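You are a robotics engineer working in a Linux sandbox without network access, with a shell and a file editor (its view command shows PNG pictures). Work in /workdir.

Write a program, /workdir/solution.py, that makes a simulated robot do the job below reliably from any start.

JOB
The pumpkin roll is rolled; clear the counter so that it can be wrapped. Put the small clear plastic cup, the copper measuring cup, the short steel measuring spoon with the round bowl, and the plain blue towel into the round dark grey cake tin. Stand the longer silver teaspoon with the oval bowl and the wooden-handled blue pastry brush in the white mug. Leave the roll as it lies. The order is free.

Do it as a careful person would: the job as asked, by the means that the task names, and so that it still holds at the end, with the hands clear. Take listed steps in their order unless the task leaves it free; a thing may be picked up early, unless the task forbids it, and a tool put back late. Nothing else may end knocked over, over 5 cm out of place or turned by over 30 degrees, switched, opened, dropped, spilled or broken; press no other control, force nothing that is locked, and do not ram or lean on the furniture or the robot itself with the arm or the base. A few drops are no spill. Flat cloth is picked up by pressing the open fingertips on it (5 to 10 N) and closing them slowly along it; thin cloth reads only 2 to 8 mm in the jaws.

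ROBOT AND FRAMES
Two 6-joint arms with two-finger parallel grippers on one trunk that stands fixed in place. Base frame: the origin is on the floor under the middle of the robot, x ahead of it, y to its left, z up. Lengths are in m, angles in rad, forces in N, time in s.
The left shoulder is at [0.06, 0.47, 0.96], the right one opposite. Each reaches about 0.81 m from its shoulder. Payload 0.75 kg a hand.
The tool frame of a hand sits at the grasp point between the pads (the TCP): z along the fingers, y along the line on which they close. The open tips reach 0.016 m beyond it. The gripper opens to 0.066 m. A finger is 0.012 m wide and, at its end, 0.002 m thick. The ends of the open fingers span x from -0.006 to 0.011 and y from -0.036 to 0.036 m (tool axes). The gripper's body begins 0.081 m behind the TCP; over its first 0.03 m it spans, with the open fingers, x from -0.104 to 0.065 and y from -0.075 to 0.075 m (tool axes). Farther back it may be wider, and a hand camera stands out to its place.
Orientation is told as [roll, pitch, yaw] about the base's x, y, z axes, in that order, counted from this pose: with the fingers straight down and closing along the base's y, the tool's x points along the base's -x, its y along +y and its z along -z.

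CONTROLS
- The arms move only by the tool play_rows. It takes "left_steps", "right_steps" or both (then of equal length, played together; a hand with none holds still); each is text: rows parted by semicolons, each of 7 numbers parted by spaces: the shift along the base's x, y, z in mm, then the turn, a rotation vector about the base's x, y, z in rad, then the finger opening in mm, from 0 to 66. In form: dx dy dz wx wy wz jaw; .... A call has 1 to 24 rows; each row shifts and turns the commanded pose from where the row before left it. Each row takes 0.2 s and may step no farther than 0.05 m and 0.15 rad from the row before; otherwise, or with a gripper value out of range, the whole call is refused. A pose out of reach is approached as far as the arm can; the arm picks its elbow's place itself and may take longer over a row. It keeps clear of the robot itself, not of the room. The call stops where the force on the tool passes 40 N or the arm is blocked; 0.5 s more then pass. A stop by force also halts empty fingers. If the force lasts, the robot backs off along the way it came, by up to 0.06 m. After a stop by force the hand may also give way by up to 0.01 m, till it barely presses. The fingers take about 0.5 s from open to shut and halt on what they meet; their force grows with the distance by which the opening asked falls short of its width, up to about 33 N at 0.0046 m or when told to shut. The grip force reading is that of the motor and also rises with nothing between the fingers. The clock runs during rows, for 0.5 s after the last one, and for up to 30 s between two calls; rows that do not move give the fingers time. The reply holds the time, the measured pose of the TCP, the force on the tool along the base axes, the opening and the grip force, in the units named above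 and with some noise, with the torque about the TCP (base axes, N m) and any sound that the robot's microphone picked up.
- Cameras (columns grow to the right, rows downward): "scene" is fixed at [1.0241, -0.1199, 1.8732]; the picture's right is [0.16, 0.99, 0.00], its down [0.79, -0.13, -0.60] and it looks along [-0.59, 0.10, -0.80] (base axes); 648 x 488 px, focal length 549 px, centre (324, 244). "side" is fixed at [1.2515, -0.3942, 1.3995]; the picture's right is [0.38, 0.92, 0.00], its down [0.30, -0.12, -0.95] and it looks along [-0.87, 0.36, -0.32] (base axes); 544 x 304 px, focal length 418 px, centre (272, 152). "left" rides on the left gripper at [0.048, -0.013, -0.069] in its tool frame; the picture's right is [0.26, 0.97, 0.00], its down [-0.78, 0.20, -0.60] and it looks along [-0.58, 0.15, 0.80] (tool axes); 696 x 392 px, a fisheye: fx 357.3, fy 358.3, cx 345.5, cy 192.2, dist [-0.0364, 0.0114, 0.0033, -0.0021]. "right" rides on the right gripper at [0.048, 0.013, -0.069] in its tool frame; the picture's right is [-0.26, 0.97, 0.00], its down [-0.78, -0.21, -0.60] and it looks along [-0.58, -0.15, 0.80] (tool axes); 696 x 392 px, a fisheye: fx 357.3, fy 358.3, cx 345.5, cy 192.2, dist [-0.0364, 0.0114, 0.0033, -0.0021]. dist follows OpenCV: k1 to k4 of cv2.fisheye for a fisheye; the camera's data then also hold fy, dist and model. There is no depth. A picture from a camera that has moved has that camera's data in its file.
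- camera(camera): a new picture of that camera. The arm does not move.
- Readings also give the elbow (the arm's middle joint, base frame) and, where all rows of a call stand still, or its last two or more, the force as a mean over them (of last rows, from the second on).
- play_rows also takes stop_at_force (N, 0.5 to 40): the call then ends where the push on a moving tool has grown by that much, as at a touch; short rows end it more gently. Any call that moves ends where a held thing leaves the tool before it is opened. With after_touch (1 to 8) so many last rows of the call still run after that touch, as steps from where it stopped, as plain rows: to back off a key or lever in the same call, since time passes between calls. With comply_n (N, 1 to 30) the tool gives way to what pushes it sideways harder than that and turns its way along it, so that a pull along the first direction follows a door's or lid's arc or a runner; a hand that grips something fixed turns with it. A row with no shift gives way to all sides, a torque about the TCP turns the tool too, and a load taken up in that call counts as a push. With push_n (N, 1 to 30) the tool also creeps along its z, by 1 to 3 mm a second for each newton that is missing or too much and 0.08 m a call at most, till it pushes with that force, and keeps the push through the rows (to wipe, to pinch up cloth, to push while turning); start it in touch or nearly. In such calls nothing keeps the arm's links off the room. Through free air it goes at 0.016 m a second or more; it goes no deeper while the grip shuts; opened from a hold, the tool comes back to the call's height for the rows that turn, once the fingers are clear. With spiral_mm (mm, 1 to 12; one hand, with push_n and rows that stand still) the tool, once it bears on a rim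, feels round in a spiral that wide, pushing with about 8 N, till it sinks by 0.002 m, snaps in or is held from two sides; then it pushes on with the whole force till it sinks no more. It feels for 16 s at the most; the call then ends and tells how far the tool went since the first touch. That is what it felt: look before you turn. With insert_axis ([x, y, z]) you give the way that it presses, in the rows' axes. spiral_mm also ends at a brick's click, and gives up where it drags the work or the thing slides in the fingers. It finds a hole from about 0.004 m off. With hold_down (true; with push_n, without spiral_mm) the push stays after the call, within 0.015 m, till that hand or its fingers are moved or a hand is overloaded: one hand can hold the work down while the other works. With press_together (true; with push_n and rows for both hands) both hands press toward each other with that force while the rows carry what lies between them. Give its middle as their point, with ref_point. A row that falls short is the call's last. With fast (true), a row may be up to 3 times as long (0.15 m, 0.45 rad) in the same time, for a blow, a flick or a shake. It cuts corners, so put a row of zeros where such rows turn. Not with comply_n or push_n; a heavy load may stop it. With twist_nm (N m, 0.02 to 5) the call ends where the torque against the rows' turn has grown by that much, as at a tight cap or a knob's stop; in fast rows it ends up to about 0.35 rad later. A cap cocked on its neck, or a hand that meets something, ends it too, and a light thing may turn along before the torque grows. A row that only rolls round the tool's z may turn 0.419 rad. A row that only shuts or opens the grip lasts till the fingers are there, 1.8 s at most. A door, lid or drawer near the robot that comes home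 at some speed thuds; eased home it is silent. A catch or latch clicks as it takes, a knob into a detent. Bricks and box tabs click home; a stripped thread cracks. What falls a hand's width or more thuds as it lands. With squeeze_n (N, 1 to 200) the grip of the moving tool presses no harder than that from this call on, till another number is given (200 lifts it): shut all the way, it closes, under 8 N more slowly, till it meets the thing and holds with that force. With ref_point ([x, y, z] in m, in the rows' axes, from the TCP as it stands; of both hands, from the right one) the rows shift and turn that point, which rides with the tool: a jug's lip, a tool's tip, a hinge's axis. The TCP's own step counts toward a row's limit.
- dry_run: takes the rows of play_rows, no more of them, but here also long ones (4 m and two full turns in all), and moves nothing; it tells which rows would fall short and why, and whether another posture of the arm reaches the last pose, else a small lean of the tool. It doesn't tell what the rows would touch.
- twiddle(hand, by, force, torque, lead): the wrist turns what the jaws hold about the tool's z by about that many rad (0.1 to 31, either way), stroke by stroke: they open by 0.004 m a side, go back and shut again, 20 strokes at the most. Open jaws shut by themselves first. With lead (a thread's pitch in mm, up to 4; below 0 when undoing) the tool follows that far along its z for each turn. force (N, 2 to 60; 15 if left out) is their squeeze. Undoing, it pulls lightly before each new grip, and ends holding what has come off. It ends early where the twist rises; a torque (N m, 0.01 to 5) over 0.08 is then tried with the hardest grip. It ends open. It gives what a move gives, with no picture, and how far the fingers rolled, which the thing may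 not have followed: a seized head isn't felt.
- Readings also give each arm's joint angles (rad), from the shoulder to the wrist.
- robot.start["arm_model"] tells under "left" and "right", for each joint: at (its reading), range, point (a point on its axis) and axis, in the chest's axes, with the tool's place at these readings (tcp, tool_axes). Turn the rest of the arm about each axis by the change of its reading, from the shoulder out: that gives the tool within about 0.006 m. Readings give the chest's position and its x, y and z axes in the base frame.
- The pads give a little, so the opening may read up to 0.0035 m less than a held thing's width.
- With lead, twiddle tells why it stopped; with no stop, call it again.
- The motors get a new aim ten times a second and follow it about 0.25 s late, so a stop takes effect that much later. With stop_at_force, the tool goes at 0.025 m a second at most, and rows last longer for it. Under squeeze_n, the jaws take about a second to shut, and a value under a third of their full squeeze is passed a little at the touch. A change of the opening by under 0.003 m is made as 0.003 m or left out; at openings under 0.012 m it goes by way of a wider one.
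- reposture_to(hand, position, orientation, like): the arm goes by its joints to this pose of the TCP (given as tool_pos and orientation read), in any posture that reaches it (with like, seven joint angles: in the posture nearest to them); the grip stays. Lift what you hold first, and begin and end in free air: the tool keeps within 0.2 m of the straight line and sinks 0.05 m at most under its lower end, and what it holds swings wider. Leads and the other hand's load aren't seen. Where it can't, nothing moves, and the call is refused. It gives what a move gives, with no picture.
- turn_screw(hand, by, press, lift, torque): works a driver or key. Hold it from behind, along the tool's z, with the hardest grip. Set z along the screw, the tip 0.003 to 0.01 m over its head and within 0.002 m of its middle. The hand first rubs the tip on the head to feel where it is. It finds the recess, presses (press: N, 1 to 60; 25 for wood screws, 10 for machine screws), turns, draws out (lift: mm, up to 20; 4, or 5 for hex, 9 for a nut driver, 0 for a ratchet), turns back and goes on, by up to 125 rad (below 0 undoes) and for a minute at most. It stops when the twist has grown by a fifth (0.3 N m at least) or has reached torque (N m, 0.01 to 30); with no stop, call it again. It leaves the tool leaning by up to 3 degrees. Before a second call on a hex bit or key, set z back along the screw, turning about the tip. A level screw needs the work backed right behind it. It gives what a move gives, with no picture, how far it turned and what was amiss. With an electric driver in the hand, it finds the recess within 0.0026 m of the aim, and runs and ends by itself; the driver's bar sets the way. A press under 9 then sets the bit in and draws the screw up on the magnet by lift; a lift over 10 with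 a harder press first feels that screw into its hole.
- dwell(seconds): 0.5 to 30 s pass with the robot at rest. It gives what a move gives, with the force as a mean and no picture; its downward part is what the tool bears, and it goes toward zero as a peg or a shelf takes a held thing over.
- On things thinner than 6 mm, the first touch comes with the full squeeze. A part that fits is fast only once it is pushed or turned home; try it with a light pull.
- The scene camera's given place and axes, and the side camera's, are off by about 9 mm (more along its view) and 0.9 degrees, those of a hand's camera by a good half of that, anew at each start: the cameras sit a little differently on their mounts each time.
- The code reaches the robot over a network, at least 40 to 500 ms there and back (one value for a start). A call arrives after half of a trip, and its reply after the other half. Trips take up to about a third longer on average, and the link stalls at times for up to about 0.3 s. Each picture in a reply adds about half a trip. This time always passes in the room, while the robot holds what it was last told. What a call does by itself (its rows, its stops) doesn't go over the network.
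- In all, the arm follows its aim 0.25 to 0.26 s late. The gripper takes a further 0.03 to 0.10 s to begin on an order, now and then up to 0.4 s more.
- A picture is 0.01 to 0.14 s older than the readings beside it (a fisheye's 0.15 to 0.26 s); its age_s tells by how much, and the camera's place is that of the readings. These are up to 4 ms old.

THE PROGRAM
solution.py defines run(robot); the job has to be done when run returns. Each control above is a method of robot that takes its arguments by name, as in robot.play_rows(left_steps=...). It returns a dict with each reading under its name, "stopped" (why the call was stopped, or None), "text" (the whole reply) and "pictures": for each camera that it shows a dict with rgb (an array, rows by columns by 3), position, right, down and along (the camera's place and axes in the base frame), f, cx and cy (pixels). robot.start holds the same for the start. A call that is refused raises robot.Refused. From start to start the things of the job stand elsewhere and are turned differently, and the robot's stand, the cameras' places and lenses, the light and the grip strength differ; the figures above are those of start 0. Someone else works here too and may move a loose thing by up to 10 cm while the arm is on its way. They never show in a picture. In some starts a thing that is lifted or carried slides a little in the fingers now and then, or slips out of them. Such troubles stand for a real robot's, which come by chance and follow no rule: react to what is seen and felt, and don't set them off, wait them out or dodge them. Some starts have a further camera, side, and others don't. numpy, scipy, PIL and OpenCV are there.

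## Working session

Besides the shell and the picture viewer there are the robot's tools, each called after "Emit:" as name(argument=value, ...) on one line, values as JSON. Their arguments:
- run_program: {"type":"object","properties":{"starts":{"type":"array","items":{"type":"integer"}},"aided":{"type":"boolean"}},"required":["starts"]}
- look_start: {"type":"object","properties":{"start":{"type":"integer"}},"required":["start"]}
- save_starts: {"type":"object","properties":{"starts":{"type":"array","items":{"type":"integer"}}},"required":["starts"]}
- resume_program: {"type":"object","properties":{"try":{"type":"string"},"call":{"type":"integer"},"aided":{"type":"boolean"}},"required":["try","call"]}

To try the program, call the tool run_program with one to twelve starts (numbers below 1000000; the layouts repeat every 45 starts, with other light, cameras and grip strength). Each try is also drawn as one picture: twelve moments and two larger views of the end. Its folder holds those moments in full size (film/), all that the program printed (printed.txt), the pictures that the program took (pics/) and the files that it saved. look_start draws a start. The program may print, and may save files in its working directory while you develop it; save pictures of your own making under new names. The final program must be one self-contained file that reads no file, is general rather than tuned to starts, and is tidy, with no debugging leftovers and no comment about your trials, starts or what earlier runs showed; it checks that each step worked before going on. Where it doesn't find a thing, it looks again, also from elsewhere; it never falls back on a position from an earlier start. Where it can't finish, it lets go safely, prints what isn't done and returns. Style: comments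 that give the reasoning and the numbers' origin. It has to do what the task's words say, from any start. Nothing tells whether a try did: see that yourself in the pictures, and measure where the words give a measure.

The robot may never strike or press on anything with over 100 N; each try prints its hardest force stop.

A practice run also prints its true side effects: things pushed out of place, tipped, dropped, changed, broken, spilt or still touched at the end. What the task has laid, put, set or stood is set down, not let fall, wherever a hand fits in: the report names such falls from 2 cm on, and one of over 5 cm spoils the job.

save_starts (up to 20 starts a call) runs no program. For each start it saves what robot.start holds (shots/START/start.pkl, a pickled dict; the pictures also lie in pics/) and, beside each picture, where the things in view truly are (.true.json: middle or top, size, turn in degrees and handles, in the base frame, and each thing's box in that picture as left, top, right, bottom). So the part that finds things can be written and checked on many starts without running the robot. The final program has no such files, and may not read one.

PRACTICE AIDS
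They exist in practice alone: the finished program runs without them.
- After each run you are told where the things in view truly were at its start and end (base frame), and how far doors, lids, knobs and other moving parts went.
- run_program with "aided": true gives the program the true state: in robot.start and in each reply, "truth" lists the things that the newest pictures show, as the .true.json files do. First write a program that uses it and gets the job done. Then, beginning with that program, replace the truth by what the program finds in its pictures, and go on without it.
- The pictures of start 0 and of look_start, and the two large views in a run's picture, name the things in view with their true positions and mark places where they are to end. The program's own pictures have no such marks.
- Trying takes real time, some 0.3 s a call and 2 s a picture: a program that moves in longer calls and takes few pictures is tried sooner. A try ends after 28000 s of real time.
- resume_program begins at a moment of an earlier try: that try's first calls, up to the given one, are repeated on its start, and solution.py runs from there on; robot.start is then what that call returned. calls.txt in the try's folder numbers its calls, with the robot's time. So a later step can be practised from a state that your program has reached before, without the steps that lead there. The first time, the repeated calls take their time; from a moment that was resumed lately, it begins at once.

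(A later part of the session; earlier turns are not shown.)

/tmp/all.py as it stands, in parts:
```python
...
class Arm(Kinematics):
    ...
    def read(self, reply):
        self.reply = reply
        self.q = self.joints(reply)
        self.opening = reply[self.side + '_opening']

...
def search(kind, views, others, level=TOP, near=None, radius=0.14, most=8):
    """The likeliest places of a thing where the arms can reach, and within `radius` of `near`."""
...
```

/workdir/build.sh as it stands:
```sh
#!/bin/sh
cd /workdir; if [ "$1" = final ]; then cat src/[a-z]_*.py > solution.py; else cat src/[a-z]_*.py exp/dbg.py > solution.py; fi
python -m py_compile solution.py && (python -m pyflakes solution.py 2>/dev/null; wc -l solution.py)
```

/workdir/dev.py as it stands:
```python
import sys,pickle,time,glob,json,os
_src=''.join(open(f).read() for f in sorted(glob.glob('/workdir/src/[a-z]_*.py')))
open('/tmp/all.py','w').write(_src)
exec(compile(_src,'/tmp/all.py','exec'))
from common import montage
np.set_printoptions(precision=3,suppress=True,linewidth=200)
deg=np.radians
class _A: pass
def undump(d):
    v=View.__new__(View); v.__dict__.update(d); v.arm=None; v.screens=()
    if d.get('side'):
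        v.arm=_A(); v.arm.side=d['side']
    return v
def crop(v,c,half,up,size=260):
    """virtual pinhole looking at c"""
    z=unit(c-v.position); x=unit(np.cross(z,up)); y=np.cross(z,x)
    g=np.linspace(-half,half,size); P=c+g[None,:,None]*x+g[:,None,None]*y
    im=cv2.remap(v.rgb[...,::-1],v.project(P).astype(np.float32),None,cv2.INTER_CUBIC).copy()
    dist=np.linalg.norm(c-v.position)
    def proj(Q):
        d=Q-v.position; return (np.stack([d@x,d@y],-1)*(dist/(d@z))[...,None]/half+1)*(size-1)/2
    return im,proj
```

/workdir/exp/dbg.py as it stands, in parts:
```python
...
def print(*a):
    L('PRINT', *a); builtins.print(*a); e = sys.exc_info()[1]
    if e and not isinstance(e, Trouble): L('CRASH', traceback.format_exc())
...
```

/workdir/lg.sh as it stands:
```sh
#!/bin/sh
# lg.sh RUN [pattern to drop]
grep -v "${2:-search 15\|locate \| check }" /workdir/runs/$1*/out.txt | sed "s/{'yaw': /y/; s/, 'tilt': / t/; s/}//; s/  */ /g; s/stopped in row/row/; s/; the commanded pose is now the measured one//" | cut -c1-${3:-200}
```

```bash
cd /workdir && ./lg.sh 020_start6 'search \|locate \| check ' 170 | head -120
```

```text
[ 50 91s] calibrate True 15 8s
[ 50 91s] towel (array([511.7, 413.4, 910. ]), 316.96) [0.519, 0.41, 0.912]
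[ 50 91s] === stow clear cup
[ 57 128s] direct 8.0 ('left', 'tilt 42 roll 8 cost 6.6 open 66', 'x 0.000', 'drop', 'tilt 33 roll 6 cost 1.4 open 65') 1s
[ 65 144s] reach miss [-0.5 0.4 -2.3] turn [-0. 0.2 -0.1] F [ 5.2 -5.4 7. ]
[ 66 146s] shut opening 47.9 grip 7.1
[ 67 148s] lifted opening 47.9
[ 67 148s] drop tilt 33 roll 6 cost 1.4 open 65 [535.3 162.5 939.8] lean 17 end -1
[ 71 155s] reach miss [1.1 1.3 0.1] turn [ 0.1 -0.2 0.3] F [3.3 0.1 7.4]
[ 71 155s] let go at opening 47.9
[ 78 164s] === stow copper cup
[ 85 176s] direct 8.6 ('left', 'tilt 52 roll 1 cost 3.8 open 66', 'x 0.000', 'drop', 'tilt 33 roll 1 cost 4.8 open 66') 1s
[ 93 191s] reach miss [-0.6 -1.5 2.6] turn [-0.2 0.1 -0.1] F [-15.3 13.7 2.6]
[ 94 192s] shut opening 54.6 grip 10.4
[ 95 195s] STOPPED row 5 (left hand): the held thing left the tool time: 194.8 left_tool_pos: [0.5959, -0.0174, 0.9684] left_orientation: [0.065, -0.953, -0.852] left_for
[ 95 195s] PRINT the left arm stopped: row 5 (left hand): the held thing left the tool
[ 95 195s] let go at opening 18.5
[ 96 196s] === stow copper cup
[106 213s] direct 7.8 ('left', 'tilt 49 roll 4 cost 3.6 open 66', 'x 0.000', 'drop', 'tilt 27 roll 2 cost 4.3 open 66') 1s
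[114 230s] reach miss [0.3 0.9 3.5] turn [-0.3 -0. -0.1] F [-24.4 20.6 2.1]
[115 231s] shut opening 53.9 grip 9.9
[116 234s] STOPPED row 7 (left hand): the held thing left the tool time: 234.5 left_tool_pos: [0.583, -0.0053, 0.9802] left_orientation: [0.148, -0.885, -1.016] left_forc
[116 234s] PRINT the left arm stopped: row 7 (left hand): the held thing left the tool
[116 234s] let go at opening 14.0
[117 236s] === stow copper cup
[127 252s] direct 7.1 ('left', 'tilt 42 roll 4 cost 3.4 open 66', 'x -0.000', 'drop', 'tilt 25 roll 2 cost 3.6 open 66') 1s
[135 270s] reach miss [ 0.2 -0.3 4.3] turn [-0.4 -0.5 0.2] F [-24.2 21.4 0.2]
[136 271s] shut opening 52.8 grip 10.2
[137 274s] STOPPED row 5 (left hand): the held thing left the tool time: 273.6 left_tool_pos: [0.5717, 0.0001, 0.9701] left_orientation: [0.128, -0.761, -1.054] left_forc
[137 274s] PRINT the left arm stopped: row 5 (left hand): the held thing left the tool
[137 274s] let go at opening 17.1
[138 275s] === stow copper cup
[148 293s] direct 7.5 ('left', 'tilt 40 roll 4 cost 3.6 open 66', 'x -0.000', 'drop', 'tilt 26 roll 3 cost 3.9 open 66') 1s
[156 309s] reach miss [1.5 2.9 3.8] turn [-0.2 -0.4 0. ] F [-18.7 19. 2.2]
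[157 310s] shut opening 54.2 grip 9.6
[158 312s] lifted opening 54.2
[158 312s] drop tilt 31 roll 3 cost 3.4 open 66 [451.6 164.5 942.3] lean 87 end -1
[162 322s] reach miss [-0.4 0.2 -1.5] turn [0. 0.2 0. ] F [ 4.2 -1.4 5.9]
[162 322s] let go at opening 53.6
[169 331s] === stow measuring spoon
[177 345s] direct 4.4 ('left', 'tilt 28 roll 0 cost 2.1 open 55', 'x 0.000', 'drop', 'tilt 23 roll 0 cost 2.3 open 48') 1s
[185 361s] reach miss [ 0.6 0.4 -0.1] turn [0.2 0. 0. ] F [ 3.9 -3.5 6.1]
[186 363s] shut opening 34.7 grip 29.9
[187 365s] lifted opening 34.7
[187 365s] drop tilt 23 roll 0 cost 2.1 open 48 [538.6 244.2 937.6] lean 86 end -1
[191 375s] reach miss [ 0.4 -0.4 0.1] turn [-0.2 0.1 0.1] F [ 4.1 -2.5 6.3]
[191 375s] let go at opening 34.7
[198 384s] === stow teaspoon
[205 393s] direct 10.2 ('right', 'tilt 12 roll 0 cost 6.2 open 27', 'x 0.080', 'drop', 'tilt 73 roll 0 cost 4.0 open 23') 1s
[207 399s] relay 3.9 ('right', 'tilt 32 roll 0 cost 0.7 open 27', 'teaspoon [ 505.5 -199. 914.5] yaw -69 rest 0') 6s
[214 416s] reach miss [1.7 5.2 1.4] turn [ 0.5 0.7 -0.2] F [2.5 2.7 8.4]
[215 417s] shut opening 4.6 grip 30.1
[216 419s] lifted opening 4.6
[220 427s] reach miss [2.8 2.8 1.5] turn [ 0.8 -0.6 -0.1] F [0.9 0.5 3.9]
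[220 427s] let go at opening 4.6
[222 430s] === stow teaspoon
[229 441s] direct 1.8 ('right', 'tilt 10 roll 0 cost 0.8 open 27', 'x 0.100', 'drop', 'tilt 64 roll -21 cost 1.0 open 23') 1s
[236 454s] reach miss [-0.7 1.6 0.4] turn [0.4 0.3 0.4] F [4.3 0.1 7.6]
[237 455s] shut opening 7.7 grip 30.3
[238 457s] lifted opening 7.7
[238 457s] drop tilt 65 roll -19 cost 0.9 open 23 [ 621.8 -176. 1042.3] lean 25 end 1
[241 465s] drop tilt 63 roll -19 cost 0.9 open 23 [ 622.6 -175.1 1042. ] lean 26 end 1
[243 467s] in hand teaspoon [ 631.5 -185.2 1040.8] sc 0.32 seen 0.39 shift [ 2.3 -0. 2.3] turn [ 0. -2.6 0. ] TRUE@243 [ 630. -163. 1088.] y-76.0 t69 0s
[245 473s] reach miss [ 0.4 -1.4 -2.7] turn [-1.5 0.5 -0.6] F [3.2 0.8 5.2]
[245 473s] let go at opening 7.7
[249 478s] standing teaspoon [ 634. -192.6 941.8] sc 0.28 seen 0.42 az 85 foot 0 [ 635.2 -178.8 982.1] TRUE@249 [ 643. -186. 978.] y-83.0 t64 0s
[249 478s] === stow pastry brush
[257 492s] direct 4.1 ('right', 'tilt 5 roll 0 cost 0.2 open 44', 'x 0.055', 'drop', 'tilt 65 roll 15 cost 3.9 open 40') 3s
[264 507s] reach miss [2.3 3.4 0.2] turn [-0. 0.3 0.3] F [ 9.4 11.1 14.3]
[265 508s] shut opening 21.3 grip 30.5
[266 510s] lifted opening 21.3
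[266 510s] drop tilt 66 roll 17 cost 4.1 open 40 [ 617.2 -187.6 1037.4] lean 26 end -1
[268 515s] drop tilt 67 roll 20 cost 4.0 open 40 [ 614.7 -189.2 1036.6] lean 27 end -1
[270 518s] in hand pastry brush [ 584.6 -133. 1182.5] sc 0.52 seen 0.39 shift [3.1 0. 0.1] turn [-0. 0.9 -0. ] TRUE@270 [ 613. -159. 1113.] y126.0 t73 0s
[272 522s] reach miss [ 1.4 -0.7 -1.9] turn [ 0.3 -0.3 0.4] F [3.7 0.7 5.8]
[272 522s] let go at opening 21.3
[276 527s] standing pastry brush [ 598.4 -151.2 1060.8] sc 0.31 seen 0.42 az 128 foot -36 [ 620.6 -178. 1016.5] TRUE@276 [ 629. -183. 1006.] y121.0 t62 1s
[276 527s] === audit
[294 569s] === towel
[299 579s] towel (array([512.7, 411.9, 910. ]), 319.08) [0.519, 0.41, 0.912]
[299 579s] take the towel left tilt 0 roll 0 cost 0.1 open 66 [512.7 412. 936. ]
[304 588s] towel lies True
[310 606s] lower the towel into the tin left tilt 17 roll -12 cost 1.1 open 35 [496.4 198.6 966.2]
[314 616s] reach miss [-0. 0.7 -0.4] turn [ 0.2 0. -0.1] F [ 3.1 -2.6 7.1]
[314 616s] let go at opening 4.9
[321 626s] towel (array([486.9, 242.1, 985. ]), 110.12) [0.515, 0.211, 0.931]
[322 630s] PRINT The counter is cleared.
[322 630s] done cpu 82
```

```bash
cd /workdir && ./lg.sh 020_start14 'search \|locate \| check ' 170 | grep -B8 -A8 "STOPPED"; echo ......; ./lg.sh 020_start16 'search \|locate \| check ' 170 | grep -B8 -A8 "missed"
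```

```text
[201 408s] reach miss [0.2 1.4 0.5] turn [-0.2 -0.2 0.3] F [-3.2 -2.3 3.6]
[201 408s] let go at opening 21.3
[207 414s] standing pastry brush [ 491.4 -70.9 1073. ] sc 0.26 seen 0.71 az 206 foot -20 [ 517.4 -57.8 1024.8] TRUE@207 [ 525. -54. 1008.] y-131.0 t120 1s
[207 414s] === audit
[211 427s] === towel
[215 435s] towel (array([523.3, 564.9, 910. ]), 305.40000000000003) [0.519, 0.56, 0.912]
[215 435s] take the towel left tilt 0 roll 0 cost 0.2 open 66 [523.2 564.8 936. ]
[220 444s] towel lies True
[223 457s] STOPPED row 15 (left hand): the held thing left the tool time: 456.7 left_tool_pos: [0.5229, 0.5666, 0.9294] left_orientation: [-0.019, 0.075, -1.742] left_for
[223 457s] PRINT the left arm stopped: row 15 (left hand): the held thing left the tool
[223 457s] === towel
[228 462s] towel (array([521.5, 562.8, 910. ]), 308.44) [0.521, 0.561, 0.914]
[228 462s] take the towel left tilt 0 roll 0 cost 0.1 open 66 [521.5 562.7 936. ]
[234 473s] towel lies True
[240 495s] lower the towel into the tin left tilt 10 roll 8 cost 0.4 open 35 [502.8 349.2 962.7]
[245 508s] reach miss [ 0.1 -1.2 0.1] turn [ 0.1 0.1 -0.1] F [2. 0. 7.9]
[245 508s] let go at opening 4.9
......
[ 93 185s] lifted opening 53.5
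[ 93 185s] drop tilt 32 roll -3 cost 2.8 open 66 [529.8 301.1 942.6] lean 81 end -1
[ 98 196s] reach miss [ 0.4 0.9 -0.2] turn [0. 0.2 0. ] F [ 5.3 -3.8 6. ]
[ 98 196s] let go at opening 52.9
[105 203s] === stow measuring spoon
[112 212s] direct 4.2 ('left', 'tilt 22 roll 0 cost 1.8 open 55', 'x 0.000', 'drop', 'tilt 17 roll 0 cost 2.4 open 48') 1s
[119 225s] reach miss [-0.2 -0.3 -1.9] turn [ 0.1 0.3 -0.1] F [ 4.3 -2.5 6.1]
[120 226s] shut opening 0.0 grip 23.8
[122 229s] PRINT the fingers missed the measuring spoon
[122 229s] let go at opening 56.2
[123 230s] === stow measuring spoon
[130 240s] direct 4.3 ('left', 'tilt 46 roll 0 cost 2.0 open 55', 'x 0.000', 'drop', 'tilt 35 roll 0 cost 2.3 open 48') 1s
[138 254s] reach miss [-0.4 1. -2.8] turn [ 0.3 0.4 -0.2] F [-23.4 16.2 0.1]
[139 255s] shut opening 33.2 grip 33.2
[140 257s] lifted opening 33.8
[140 257s] drop tilt 36 roll 0 cost 2.4 open 48 [478.1 198.7 935. ] lean 79 end -1
[144 264s] reach miss [-0.2 -0.5 -0. ] turn [ 0.2 -0. 0.1] F [ 5.8 -0.1 5.7]
```

```bash
cd /workdir && ./lg.sh 020_start6 'xxxx' 220 | sed -n '18,75p'; cat runs/020_start6/printed.txt; ls runs/020_start6 runs/020_start6/film; cat vw.py
```

```text
[ 57 128s] direct 8.0 ('left', 'tilt 42 roll 8 cost 6.6 open 66', 'x 0.000', 'drop', 'tilt 33 roll 6 cost 1.4 open 65') 1s
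[ 63 140s] check 2 cake :0.38/0.26/6 mug:0.41/0.45/3 pastr:0.41/0.39/2 coppe:0.53/0.94/1 teasp:0.36/0.40/1 measu:0.34/0.10/3 clear:0.48/0.68/2
[ 65 144s] reach miss [-0.5 0.4 -2.3] turn [-0. 0.2 -0.1] F [ 5.2 -5.4 7. ]
[ 66 146s] shut opening 47.9 grip 7.1
[ 67 148s] lifted opening 47.9
[ 67 148s] drop tilt 33 roll 6 cost 1.4 open 65 [535.3 162.5 939.8] lean 17 end -1
[ 69 151s] check 1 cake :0.34/0.29/6 mug:0.41/0.45/3 pastr:0.41/0.39/2 coppe:0.36/0.44/1 teasp:0.36/0.40/1 measu:0.44/0.41/1
[ 71 155s] reach miss [1.1 1.3 0.1] turn [ 0.1 -0.2 0.3] F [3.3 0.1 7.4]
[ 71 155s] let go at opening 47.9
[ 78 164s] search 2 clear cup [527.5 166.5 933.7] yaw 266 rest 5 sc 0.60 seen 1.33 [] TRUE@78 [534. 165. 941.] y89.0 t79 0s
[ 78 164s] === stow copper cup
[ 78 164s] locate copper cup
[ 85 176s] search 3 copper cup [610. -30. 925.] yaw 79 rest 0 sc 0.59 seen 2.18 [] TRUE@85 [618. -21. 925.] y78.0 t180 0s
[ 85 176s] check 3 cake :0.36/0.27/6 mug:0.37/1.27/2 pastr:0.37/0.97/3 coppe:0.59/2.18/0 teasp:0.45/0.97/1 measu:0.55/1.83/2
[ 85 176s] direct 8.6 ('left', 'tilt 52 roll 1 cost 3.8 open 66', 'x 0.000', 'drop', 'tilt 33 roll 1 cost 4.8 open 66') 1s
[ 91 187s] check 2 cake :0.38/0.26/6 mug:0.41/0.45/3 pastr:0.41/0.39/2 coppe:0.47/1.22/1 teasp:0.32/0.28/1 measu:0.22/0.07/3
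[ 93 191s] reach miss [-0.6 -1.5 2.6] turn [-0.2 0.1 -0.1] F [-15.3 13.7 2.6]
[ 94 192s] shut opening 54.6 grip 10.4
[ 95 195s] STOPPED row 5 (left hand): the held thing left the tool time: 194.8 left_tool_pos: [0.5959, -0.0174, 0.9684] left_orientation: [0.065, -0.953, -0.852] left_force: [-7.8, 5.6, -1.9] left_ft_torque: [0.01, -0.08
[ 95 195s] PRINT the left arm stopped: row 5 (left hand): the held thing left the tool
[ 95 195s] let go at opening 18.5
[ 96 196s] === stow copper cup
[ 96 196s] locate copper cup
[ 99 202s] search 1 copper cup [607. -27. 932.4] yaw 226 rest 6 sc 0.39 seen 0.45 ['0.23', '0.20'] TRUE@99 [610. -16. 925.] y70.0 t180 1s
[106 213s] search 3 copper cup [601. -25. 925.] yaw 70 rest 0 sc 0.67 seen 2.21 [] TRUE@106 [610. -16. 925.] y70.0 t180 0s
[106 213s] check 3 cake :0.39/0.81/4 mug:0.38/0.64/3 pastr:0.53/0.75/2 teasp:0.36/0.40/1 measu:0.55/1.76/1 coppe:0.68/2.21/0
[106 213s] direct 7.8 ('left', 'tilt 49 roll 4 cost 3.6 open 66', 'x 0.000', 'drop', 'tilt 27 roll 2 cost 4.3 open 66') 1s
[112 226s] check 2 cake :0.38/0.26/6 mug:0.41/0.45/3 pastr:0.41/0.39/2 teasp:0.34/0.27/2 measu:0.23/0.07/3 coppe:0.47/1.17/1
[114 230s] reach miss [0.3 0.9 3.5] turn [-0.3 -0. -0.1] F [-24.4 20.6 2.1]
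[115 231s] shut opening 53.9 grip 9.9
[116 234s] STOPPED row 7 (left hand): the held thing left the tool time: 234.5 left_tool_pos: [0.583, -0.0053, 0.9802] left_orientation: [0.148, -0.885, -1.016] left_force: [-9.9, 8.2, -2.7] left_ft_torque: [-0.29, -0.26
[116 234s] PRINT the left arm stopped: row 7 (left hand): the held thing left the tool
[116 234s] let go at opening 14.0
[117 236s] === stow copper cup
[117 236s] locate copper cup
[120 241s] search 1 copper cup [588.5 -7. 932.5] yaw 144 rest 5 sc 0.39 seen 0.44 ['0.24', '0.22'] TRUE@120 [594. -2. 925.] y62.0 t180 1s
[127 252s] search 3 copper cup [582.5 -10.5 925. ] yaw 60 rest 0 sc 0.66 seen 2.17 [] TRUE@127 [594. -2. 925.] y62.0 t180 0s
[127 252s] check 3 cake :0.40/0.77/3 mug:0.36/0.78/2 pastr:x teasp:0.20/0.20/3 measu:0.45/1.60/2 coppe:0.67/2.14/0
[127 252s] direct 7.1 ('left', 'tilt 42 roll 4 cost 3.4 open 66', 'x -0.000', 'drop', 'tilt 25 roll 2 cost 3.6 open 66') 1s
[133 266s] check 2 cake :0.38/0.26/6 mug:0.41/0.45/3 pastr:0.41/0.39/2 teasp:0.35/0.40/1 measu:0.36/0.15/3 coppe:0.51/1.15/2
[135 270s] reach miss [ 0.2 -0.3 4.3] turn [-0.4 -0.5 0.2] F [-24.2 21.4 0.2]
[136 271s] shut opening 52.8 grip 10.2
[137 274s] STOPPED row 5 (left hand): the held thing left the tool time: 273.6 left_tool_pos: [0.5717, 0.0001, 0.9701] left_orientation: [0.128, -0.761, -1.054] left_force: [-11.6, 9.5, -4.2] left_ft_torque: [-0.25, -0.1
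[137 274s] PRINT the left arm stopped: row 5 (left hand): the held thing left the tool
[137 274s] let go at opening 17.1
[138 275s] === stow copper cup
[138 275s] locate copper cup
[141 280s] search 1 copper cup [580.5 1. 932.5] yaw 142 rest 5 sc 0.40 seen 0.44 ['0.24', '0.22'] TRUE@141 [585. 6. 925.] y61.0 t180 1s
[148 293s] search 3 copper cup [574. -2. 925.] yaw 60 rest 0 sc 0.65 seen 2.18 [] TRUE@148 [585. 6. 925.] y61.0 t180 0s
[148 293s] check 3 cake :x mug:0.40/0.45/3 pastr:0.39/1.54/1 teasp:0.48/1.86/2 measu:0.45/0.58/1 coppe:0.65/2.18/0
[148 293s] direct 7.5 ('left', 'tilt 40 roll 4 cost 3.6 open 66', 'x -0.000', 'drop', 'tilt 26 roll 3 cost 3.9 open 66') 1s
[154 305s] check 2 cake :0.38/0.28/6 mug:0.41/0.45/3 pastr:0.41/0.39/2 teasp:0.35/0.40/1 measu:0.35/0.23/3 coppe:0.52/1.13/1
[156 309s] reach miss [1.5 2.9 3.8] turn [-0.2 -0.4 0. ] F [-18.7 19. 2.2]
[157 310s] shut opening 54.2 grip 9.6
[158 312s] lifted opening 54.2
[158 312s] drop tilt 31 roll 3 cost 3.4 open 66 [451.6 164.5 942.3] lean 87 end -1
[160 318s] check 1 cake :0.34/0.29/6 mug:0.40/0.45/3 pastr:0.41/0.39/2 teasp:0.36/0.40/1 measu:0.43/0.41/1
[162 322s] reach miss [-0.4 0.2 -1.5] turn [0. 0.2 0. ] F [ 4.2 -1.4 5.9]
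the left arm stopped: stopped in row 5 (left hand): the held thing left the tool; the commanded pose is now the measured one
the left arm stopped: stopped in row 7 (left hand): the held thing left the tool; the commanded pose is now the measured one
the left arm stopped: stopped in row 5 (left hand): the held thing left the tool; the commanded pose is now the measured one
The counter is cleared.
runs/020_start6:
calls.txt
data.pkl
film
film.png
out.txt
pics
printed.txt
solution.py

runs/020_start6/film:
00_0s.png
01_52s.png
02_122s.png
03_175s.png
04_225s.png
05_293s.png
06_399s.png
07_450s.png
08_493s.png
09_527s.png
10_580s.png
11_630s.png
from dev import *
KINDS={k.name:k for k in (TIN,MUG,BRUSH,COPPER_CUP,TEASPOON,MEASURING_SPOON,CLEAR_CUP)}
def thing(d):
    t=Thing(KINDS[d['kind']],d['position'],d['axes']); t.__dict__.update({k:v for k,v in d.items() if k!='kind'}); return t
def rundir(r): return glob.glob('/workdir/runs/%s*'%r)[0]
def loadrun(r):
    D=pickle.load(open(rundir(r)+'/data.pkl','rb'))
    for d in D: d['dir']=rundir(r)
    return D
def views(d):
    out=[]
    for v in d['views']:
        v=dict(v)
        if 'rgb' not in v:
            v['rgb']=cv2.imread(sorted((f for f in glob.glob(d['dir']+'/pics/*.png') if '/000_' not in f),key=lambda f:int(f.split('/')[-1].split('_')[0]))[v['n']-1])[...,::-1].copy()
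            v['clear']=np.unpackbits(v['clear']).reshape(v['rgb'].shape[:2])
        out.append(undump(v))
    return out
def held(d):
    for a in d['arms'].values():
        if a['held']: return thing(a['held']).carried(*a['pose'])
def outline(im,proj,hulls,col=(0,255,0)):
    m=np.zeros(im.shape[:2],np.uint8)
    for h in hulls: fill_hull(m,proj(h))
    cv2.drawContours(im,cv2.findContours(m,cv2.RETR_LIST,cv2.CHAIN_APPROX_NONE)[0],-1,col,1)
def tile(v,c,half,things=(),size=300,label=''):
    im,proj=crop(v,c,half,-v.axes[:,1],size)
    for t,col in zip(things,[(0,255,0),(0,0,255),(255,0,0),(255,255,0)]*3):
        if t is not None: outline(im,proj,t.hulls,col)
    cv2.putText(im,label,(3,12),0,.4,(0,255,255),1); return im
def sheet(ims,cols=4,f='/tmp/m.png'):
    h=max(i.shape[0] for i in ims); w=max(i.shape[1] for i in ims)
    S=np.zeros((-(-len(ims)//cols)*h,cols*w,3),np.uint8)
    for k,i in enumerate(ims): S[k//cols*h:k//cols*h+i.shape[0],k%cols*w:k%cols*w+i.shape[1]]=i
    cv2.imwrite(f,S)
if __name__=='__main__':
    # vw.py RUN name half n1 n2 ...
    D=loadrun(sys.argv[1]); name=sys.argv[2]; half=float(sys.argv[3]); ims=[]
    for d in D:
        if str(d['n']) in sys.argv[4:]:
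            h=held(d); ts=[thing(t) for k,t in d['things'].items() if k.startswith(name)]
            t=ts[0] if ts else h
            for v in views(d): ims.append(tile(v,t.cloud.mean(0),half,[] if os.environ.get('NO') else [t],label='%s %d %s'%(d['tag'],d['n'],v.side)))
    sheet(ims)
```

```bash
cd /workdir && ./lg.sh 020_start16 'xxxx' 220 | grep -A22 "=== stow measuring" | head -50
```

```text
[105 203s] === stow measuring spoon
[105 203s] locate measuring spoon
[112 212s] search 3 measuring spoon [503.5 62. 917. ] yaw 87 rest 0 sc 0.61 seen 2.02 ['0.27', '0.06'] TRUE@112 [500. 84. 917.] y90.0 t0 0s
[112 212s] check 3 cake :0.39/0.74/0 mug:0.31/0.28/3 pastr:0.40/0.75/2 teasp:0.59/1.50/0 measu:0.62/2.02/0
[112 212s] direct 4.2 ('left', 'tilt 22 roll 0 cost 1.8 open 55', 'x 0.000', 'drop', 'tilt 17 roll 0 cost 2.4 open 48') 1s
[117 222s] check 2 cake :0.26/0.34/3 mug:0.31/0.28/3 pastr:0.33/0.57/4 teasp:x measu:0.49/0.47/2
[119 225s] reach miss [-0.2 -0.3 -1.9] turn [ 0.1 0.3 -0.1] F [ 4.3 -2.5 6.1]
[120 226s] shut opening 0.0 grip 23.8
[122 229s] PRINT the fingers missed the measuring spoon
[122 229s] let go at opening 56.2
[123 230s] === stow measuring spoon
[123 230s] locate measuring spoon
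[130 240s] search 3 measuring spoon [526.5 -6. 917. ] yaw 87 rest 0 sc 0.57 seen 1.73 ['0.25', '0.08'] TRUE@130 [523. 17. 917.] y91.0 t0 0s
[130 240s] check 3 cake :0.39/0.67/3 mug:0.31/0.28/3 pastr:0.42/0.79/0 teasp:0.52/1.25/2 measu:0.57/1.76/0
[130 240s] direct 4.3 ('left', 'tilt 46 roll 0 cost 2.0 open 55', 'x 0.000', 'drop', 'tilt 35 roll 0 cost 2.3 open 48') 1s
[136 250s] check 2 cake :0.27/0.24/4 mug:0.31/0.28/3 pastr:0.60/0.33/4 teasp:x measu:0.36/0.10/5
[138 254s] reach miss [-0.4 1. -2.8] turn [ 0.3 0.4 -0.2] F [-23.4 16.2 0.1]
[139 255s] shut opening 33.2 grip 33.2
[140 257s] lifted opening 33.8
[140 257s] drop tilt 36 roll 0 cost 2.4 open 48 [478.1 198.7 935. ] lean 79 end -1
[142 260s] check 1 cake :0.30/0.19/5 mug:0.31/0.28/3 pastr:0.32/0.28/2 teasp:0.26/0.27/3
[144 264s] reach miss [-0.2 -0.5 -0. ] turn [ 0.2 -0. 0.1] F [ 5.8 -0.1 5.7]
[144 264s] let go at opening 33.5
[151 273s] search 2 measuring spoon [475.5 198.5 921. ] yaw 51 rest 0 sc 0.35 seen 1.15 ['0.21', '0.16'] TRUE@151 [486. 216. 921.] y53.0 t0 0s
[151 273s] === stow teaspoon
[151 273s] locate teaspoon
[158 282s] search 3 teaspoon [358. 32.5 914.5] yaw 0 rest 0 sc 0.58 seen 2.06 ['0.25', '0.02'] TRUE@158 [400. 30. 917.] y-180.0 t0 1s
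[158 282s] check 3 cake :0.33/0.46/3 mug:0.27/0.52/1 pastr:0.54/1.25/3 teasp:0.59/2.06/0
[158 282s] direct 11.3 ('left', 'tilt 11 roll 0 cost 3.5 open 27', 'x 0.080', 'drop', 'tilt 92 roll -24 cost 7.8 open 23') 1s
[161 291s] relay 4.7 ('left', 'tilt 14 roll 0 cost 0.4 open 27', 'teaspoon [377.9 127.1 914.5] yaw -79 rest 0') 6s
[166 303s] check 2 cake :0.29/0.35/3 mug:0.31/0.28/3 pastr:0.45/0.41/6 teasp:0.46/0.74/1
[168 307s] reach miss [ 0.3 -0.9 2.2] turn [-0.3 -0.4 0.1] F [ 1.8 -2.4 6. ]
[169 308s] shut opening 4.6 grip 33.3
```

```bash
cd /workdir && cat > t_cups.py <<'E'
import glob,re,sys
for d in sorted(glob.glob('runs/0*')):
    if int(d[5:8])<int(sys.argv[1]): continue
    try: L=open(d+'/out.txt').read().split('\n')
    except: continue
    cur=None
    def flush():
        if cur and cur.get('shut'): print(d[5:],cur['k'][:9],'rest',cur.get('rest'),cur.get('g'),'miss',cur.get('miss'),'shut',cur['shut'],'lift',cur.get('lift'),'letgo',cur.get('let'),cur.get('stop',''))
    for l in L:
        if '=== ' in l:
            flush(); cur=None
            m=re.search('=== stow (.*)',l)
            if m and any(a in m.group(1) for a in sys.argv[2:]): cur=dict(k=m.group(1))
        if not cur: continue
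        m=re.search(r'search \d+ '+cur['k']+r'.* rest (\d+)',l)
        if m and 'g' not in cur: cur['rest']=m.group(1)
        m=re.search(r"(direct|relay) [\d.]+ \('(\w+)', '(tilt \d+ roll -?\d+)",l)
        if m and 'miss' not in cur: cur['g']=m.group(2)[0]+' '+m.group(3)
        m=re.search(r'reach miss (\[.*?\])',l)
        if m and 'miss' not in cur: cur['miss']=m.group(1)
        m=re.search(r'shut opening ([\d.]+)',l)
        if m: cur['shut']=m.group(1)
        m=re.search(r'lifted opening ([\d.]+)',l)
        if m: cur['lift']=m.group(1)
        m=re.search(r'let go at opening ([\d.]+)',l)
        if m: cur['let']=m.group(1)
        if 'STOPPED' in l: cur['stop']='STOP '+l[20:60]
    flush()
E
python t_cups.py 10 cup | grep "rest 0"
```

```text
014_start0 copper cu rest 0 None miss [-1.2 -1.9  4. ] shut 50.5 lift None letgo None STOP stopped in row 4 (left hand): the held t
014_start0 copper cu rest 0 None miss [ 1.3  1.3 -0.2] shut 52.4 lift None letgo None STOP stopped in row 5 (left hand): the held t
014_start0 copper cu rest 0 None miss [-1.4 -1.9  0.6] shut 53.6 lift None letgo None STOP stopped in row 5 (left hand): the held t
014_start3 copper cu rest 0 None miss [-1.3 -1.4 -1.3] shut 54.4 lift 54.4 letgo 54.4 
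016_start1 copper cu rest 0 None miss [0.8 1.9 3.7] shut 54.5 lift 54.5 letgo 54.5 
017_start2 copper cu rest 0 None miss [1.6 2.2 3.2] shut 54.5 lift 54.5 letgo 52.8 
017_start6 copper cu rest 0 None miss [-0.  -0.3  2.8] shut 54.6 lift 54.6 letgo 54.6 
017_start7 copper cu rest 0 None miss [-0.3 -1.3  2.7] shut 55.1 lift 55.1 letgo 55.1 
017_start9 copper cu rest 0 None miss [1.  1.1 2.2] shut 55.0 lift 55.0 letgo 54.3 
018_start10 copper cu rest 0 None miss [0.3 1.7 2.9] shut 54.4 lift 54.4 letgo 53.2 
018_start29 copper cu rest 0 None miss [1.2 1.4 3. ] shut 54.3 lift 54.3 letgo 54.3 
019_start15 copper cu rest 0 None miss [1.1 1.5 2.6] shut 54.7 lift 54.7 letgo 54.7 
019_start34 copper cu rest 0 None miss [0.3 0.5 1.6] shut 54.3 lift 54.3 letgo 54.3 
019_start35 copper cu rest 0 None miss [1.1 1.3 2.5] shut 54.5 lift 54.5 letgo 54.5 
019_start36 copper cu rest 0 None miss [0.6 1.6 2.5] shut 54.8 lift 54.6 letgo 54.6 
020_start13 copper cu rest 0 l tilt 46 roll -4 miss [1.  0.3 3. ] shut 53.4 lift 53.4 letgo 53.4 
020_start14 copper cu rest 0 l tilt 39 roll 0 miss [-0.9 -0.3  1.8] shut 55.6 lift 54.8 letgo 54.8 
020_start16 copper cu rest 0 l tilt 46 roll -4 miss [1.9 2.2 2.7] shut 53.5 lift 53.5 letgo 52.9 
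020_start17 copper cu rest 0 l tilt 40 roll -1 miss [0.9 0.7 2.5] shut 54.5 lift 54.5 letgo 54.5 
020_start22 copper cu rest 0 l tilt 54 roll 8 miss [-0.2 -1.7  4.2] shut 53.4 lift 53.4 letgo 53.4 
020_start6 copper cu rest 0 l tilt 52 roll 1 miss [-0.6 -1.5  2.6] shut 54.6 lift None letgo 18.5 STOP stopped in row 5 (left hand): the held t
020_start6 copper cu rest 0 l tilt 49 roll 4 miss [0.3 0.9 3.5] shut 53.9 lift None letgo 14.0 STOP stopped in row 7 (left hand): the held t
020_start6 copper cu rest 0 l tilt 42 roll 4 miss [ 0.2 -0.3  4.3] shut 52.8 lift None letgo 17.1 STOP stopped in row 5 (left hand): the held t
020_start6 copper cu rest 0 l tilt 40 roll 4 miss [1.5 2.9 3.8] shut 54.2 lift 54.2 letgo 53.6 
```

Emit:
run_program(starts=[47])

```text
start 47: the program ran to its end; ended at 601 s after 280 calls; force stops 0; side effects: none; picture: runs/021_start47/film.png
truly, at the start (base frame, m): small clear cup middle [0.645, 0.117, 0.936], turned 132.0 degrees; cake tin middle [0.555, 0.3, 0.947], turned 90.0 degrees; copper measuring cup middle [0.668, 0.079, 0.925], turned 78.0 degrees; steel measuring spoon middle [0.55, 0.134, 0.917], turned 90.0 degrees; plain tea towel middle [0.569, 0.51, 0.912], its own corners [[0.671, 0.429, 0.91], [0.672, 0.435, 0.912], [0.664, 0.433, 0.914], [0.662, 0.431, 0.916]], 26% lying open; teaspoon middle [0.45, 0.08, 0.917], turned -180.0 degrees; mug middle [0.636, -0.091, 0.957], turned -65.0 degrees; pastry brush middle [0.48, 0.01, 0.916], turned 180.0 degrees; dial middle [0.61, -0.31, 0.958], turned to 0.0 degrees (shut 0.0, open 355.0); kitchen timer middle [0.61, -0.31, 0.927], turned 100.0 degrees; stand mixer speed dial middle [0.675, -0.667, 1.198], turned to 0.0 degrees (shut 0.0, open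 120.0)
truly, at the end (base frame, m): small clear cup middle [0.602, 0.268, 0.941], turned 64.0 degrees; cake tin middle [0.555, 0.3, 0.947], turned 90.0 degrees; copper measuring cup middle [0.54, 0.251, 0.929], turned 7.0 degrees; steel measuring spoon middle [0.554, 0.334, 0.917], turned -139.0 degrees; plain tea towel middle [0.564, 0.293, 0.941], its own corners [[0.642, 0.262, 0.914], [0.646, 0.274, 0.914], [0.649, 0.282, 0.916], [0.649, 0.28, 0.928]], 10% lying open; teaspoon middle [0.612, -0.067, 0.98], turned -1.0 degrees; mug middle [0.636, -0.091, 0.957], turned -65.0 degrees; pastry brush middle [0.62, -0.108, 1.012], turned -79.0 degrees; dial middle [0.61, -0.31, 0.958], turned to 0.0 degrees (shut 0.0, open 355.0); kitchen timer middle [0.61, -0.31, 0.927], turned 100.0 degrees; pumpkin roll middle [0.58, 0.681, 0.945]
truly, parts that move: dial turns from 0 (shut) to 355 (open) degrees: 0 at the start, 0 to 0 on the way, 0 at the end; stand mixer speed dial turns from 0 (shut) to 120 (open) degrees: 0 at the start, 0 to 0 on the way, 0 at the end; kitchen scale tare button slides from 0 (shut) to 2 (open) mm: -0 at the start, -0 to -0 on the way, -0 at the end
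The counter is cleared.
```

View /workdir/runs/021_start47/film.png

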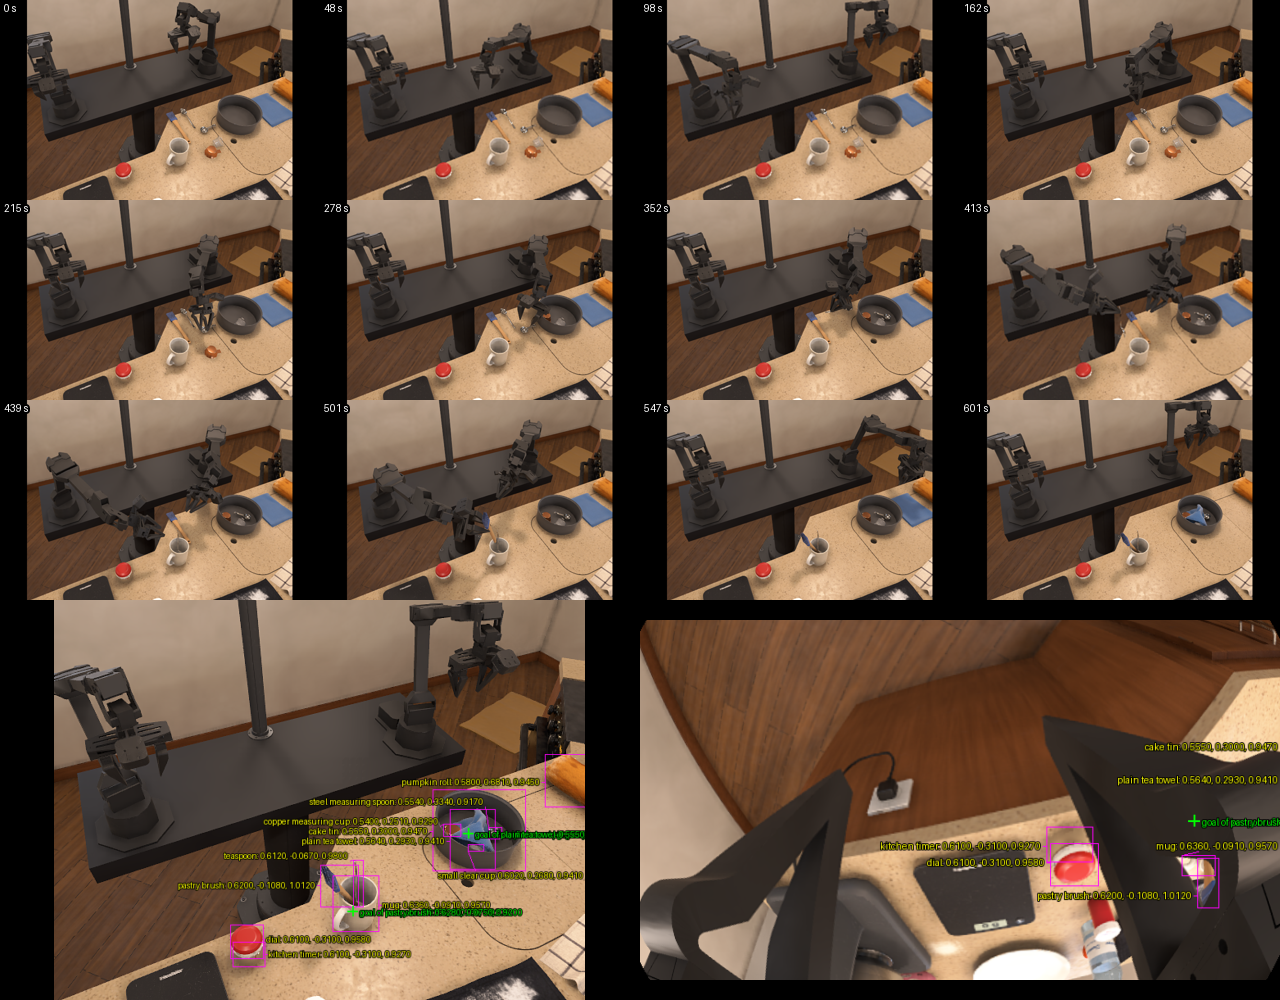

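```bash
cd /workdir && cp solution.py final_v1.py && rm -rf src_v3 && cp -r src src_v3 && ./build.sh
```

```text
2156 solution.py
```

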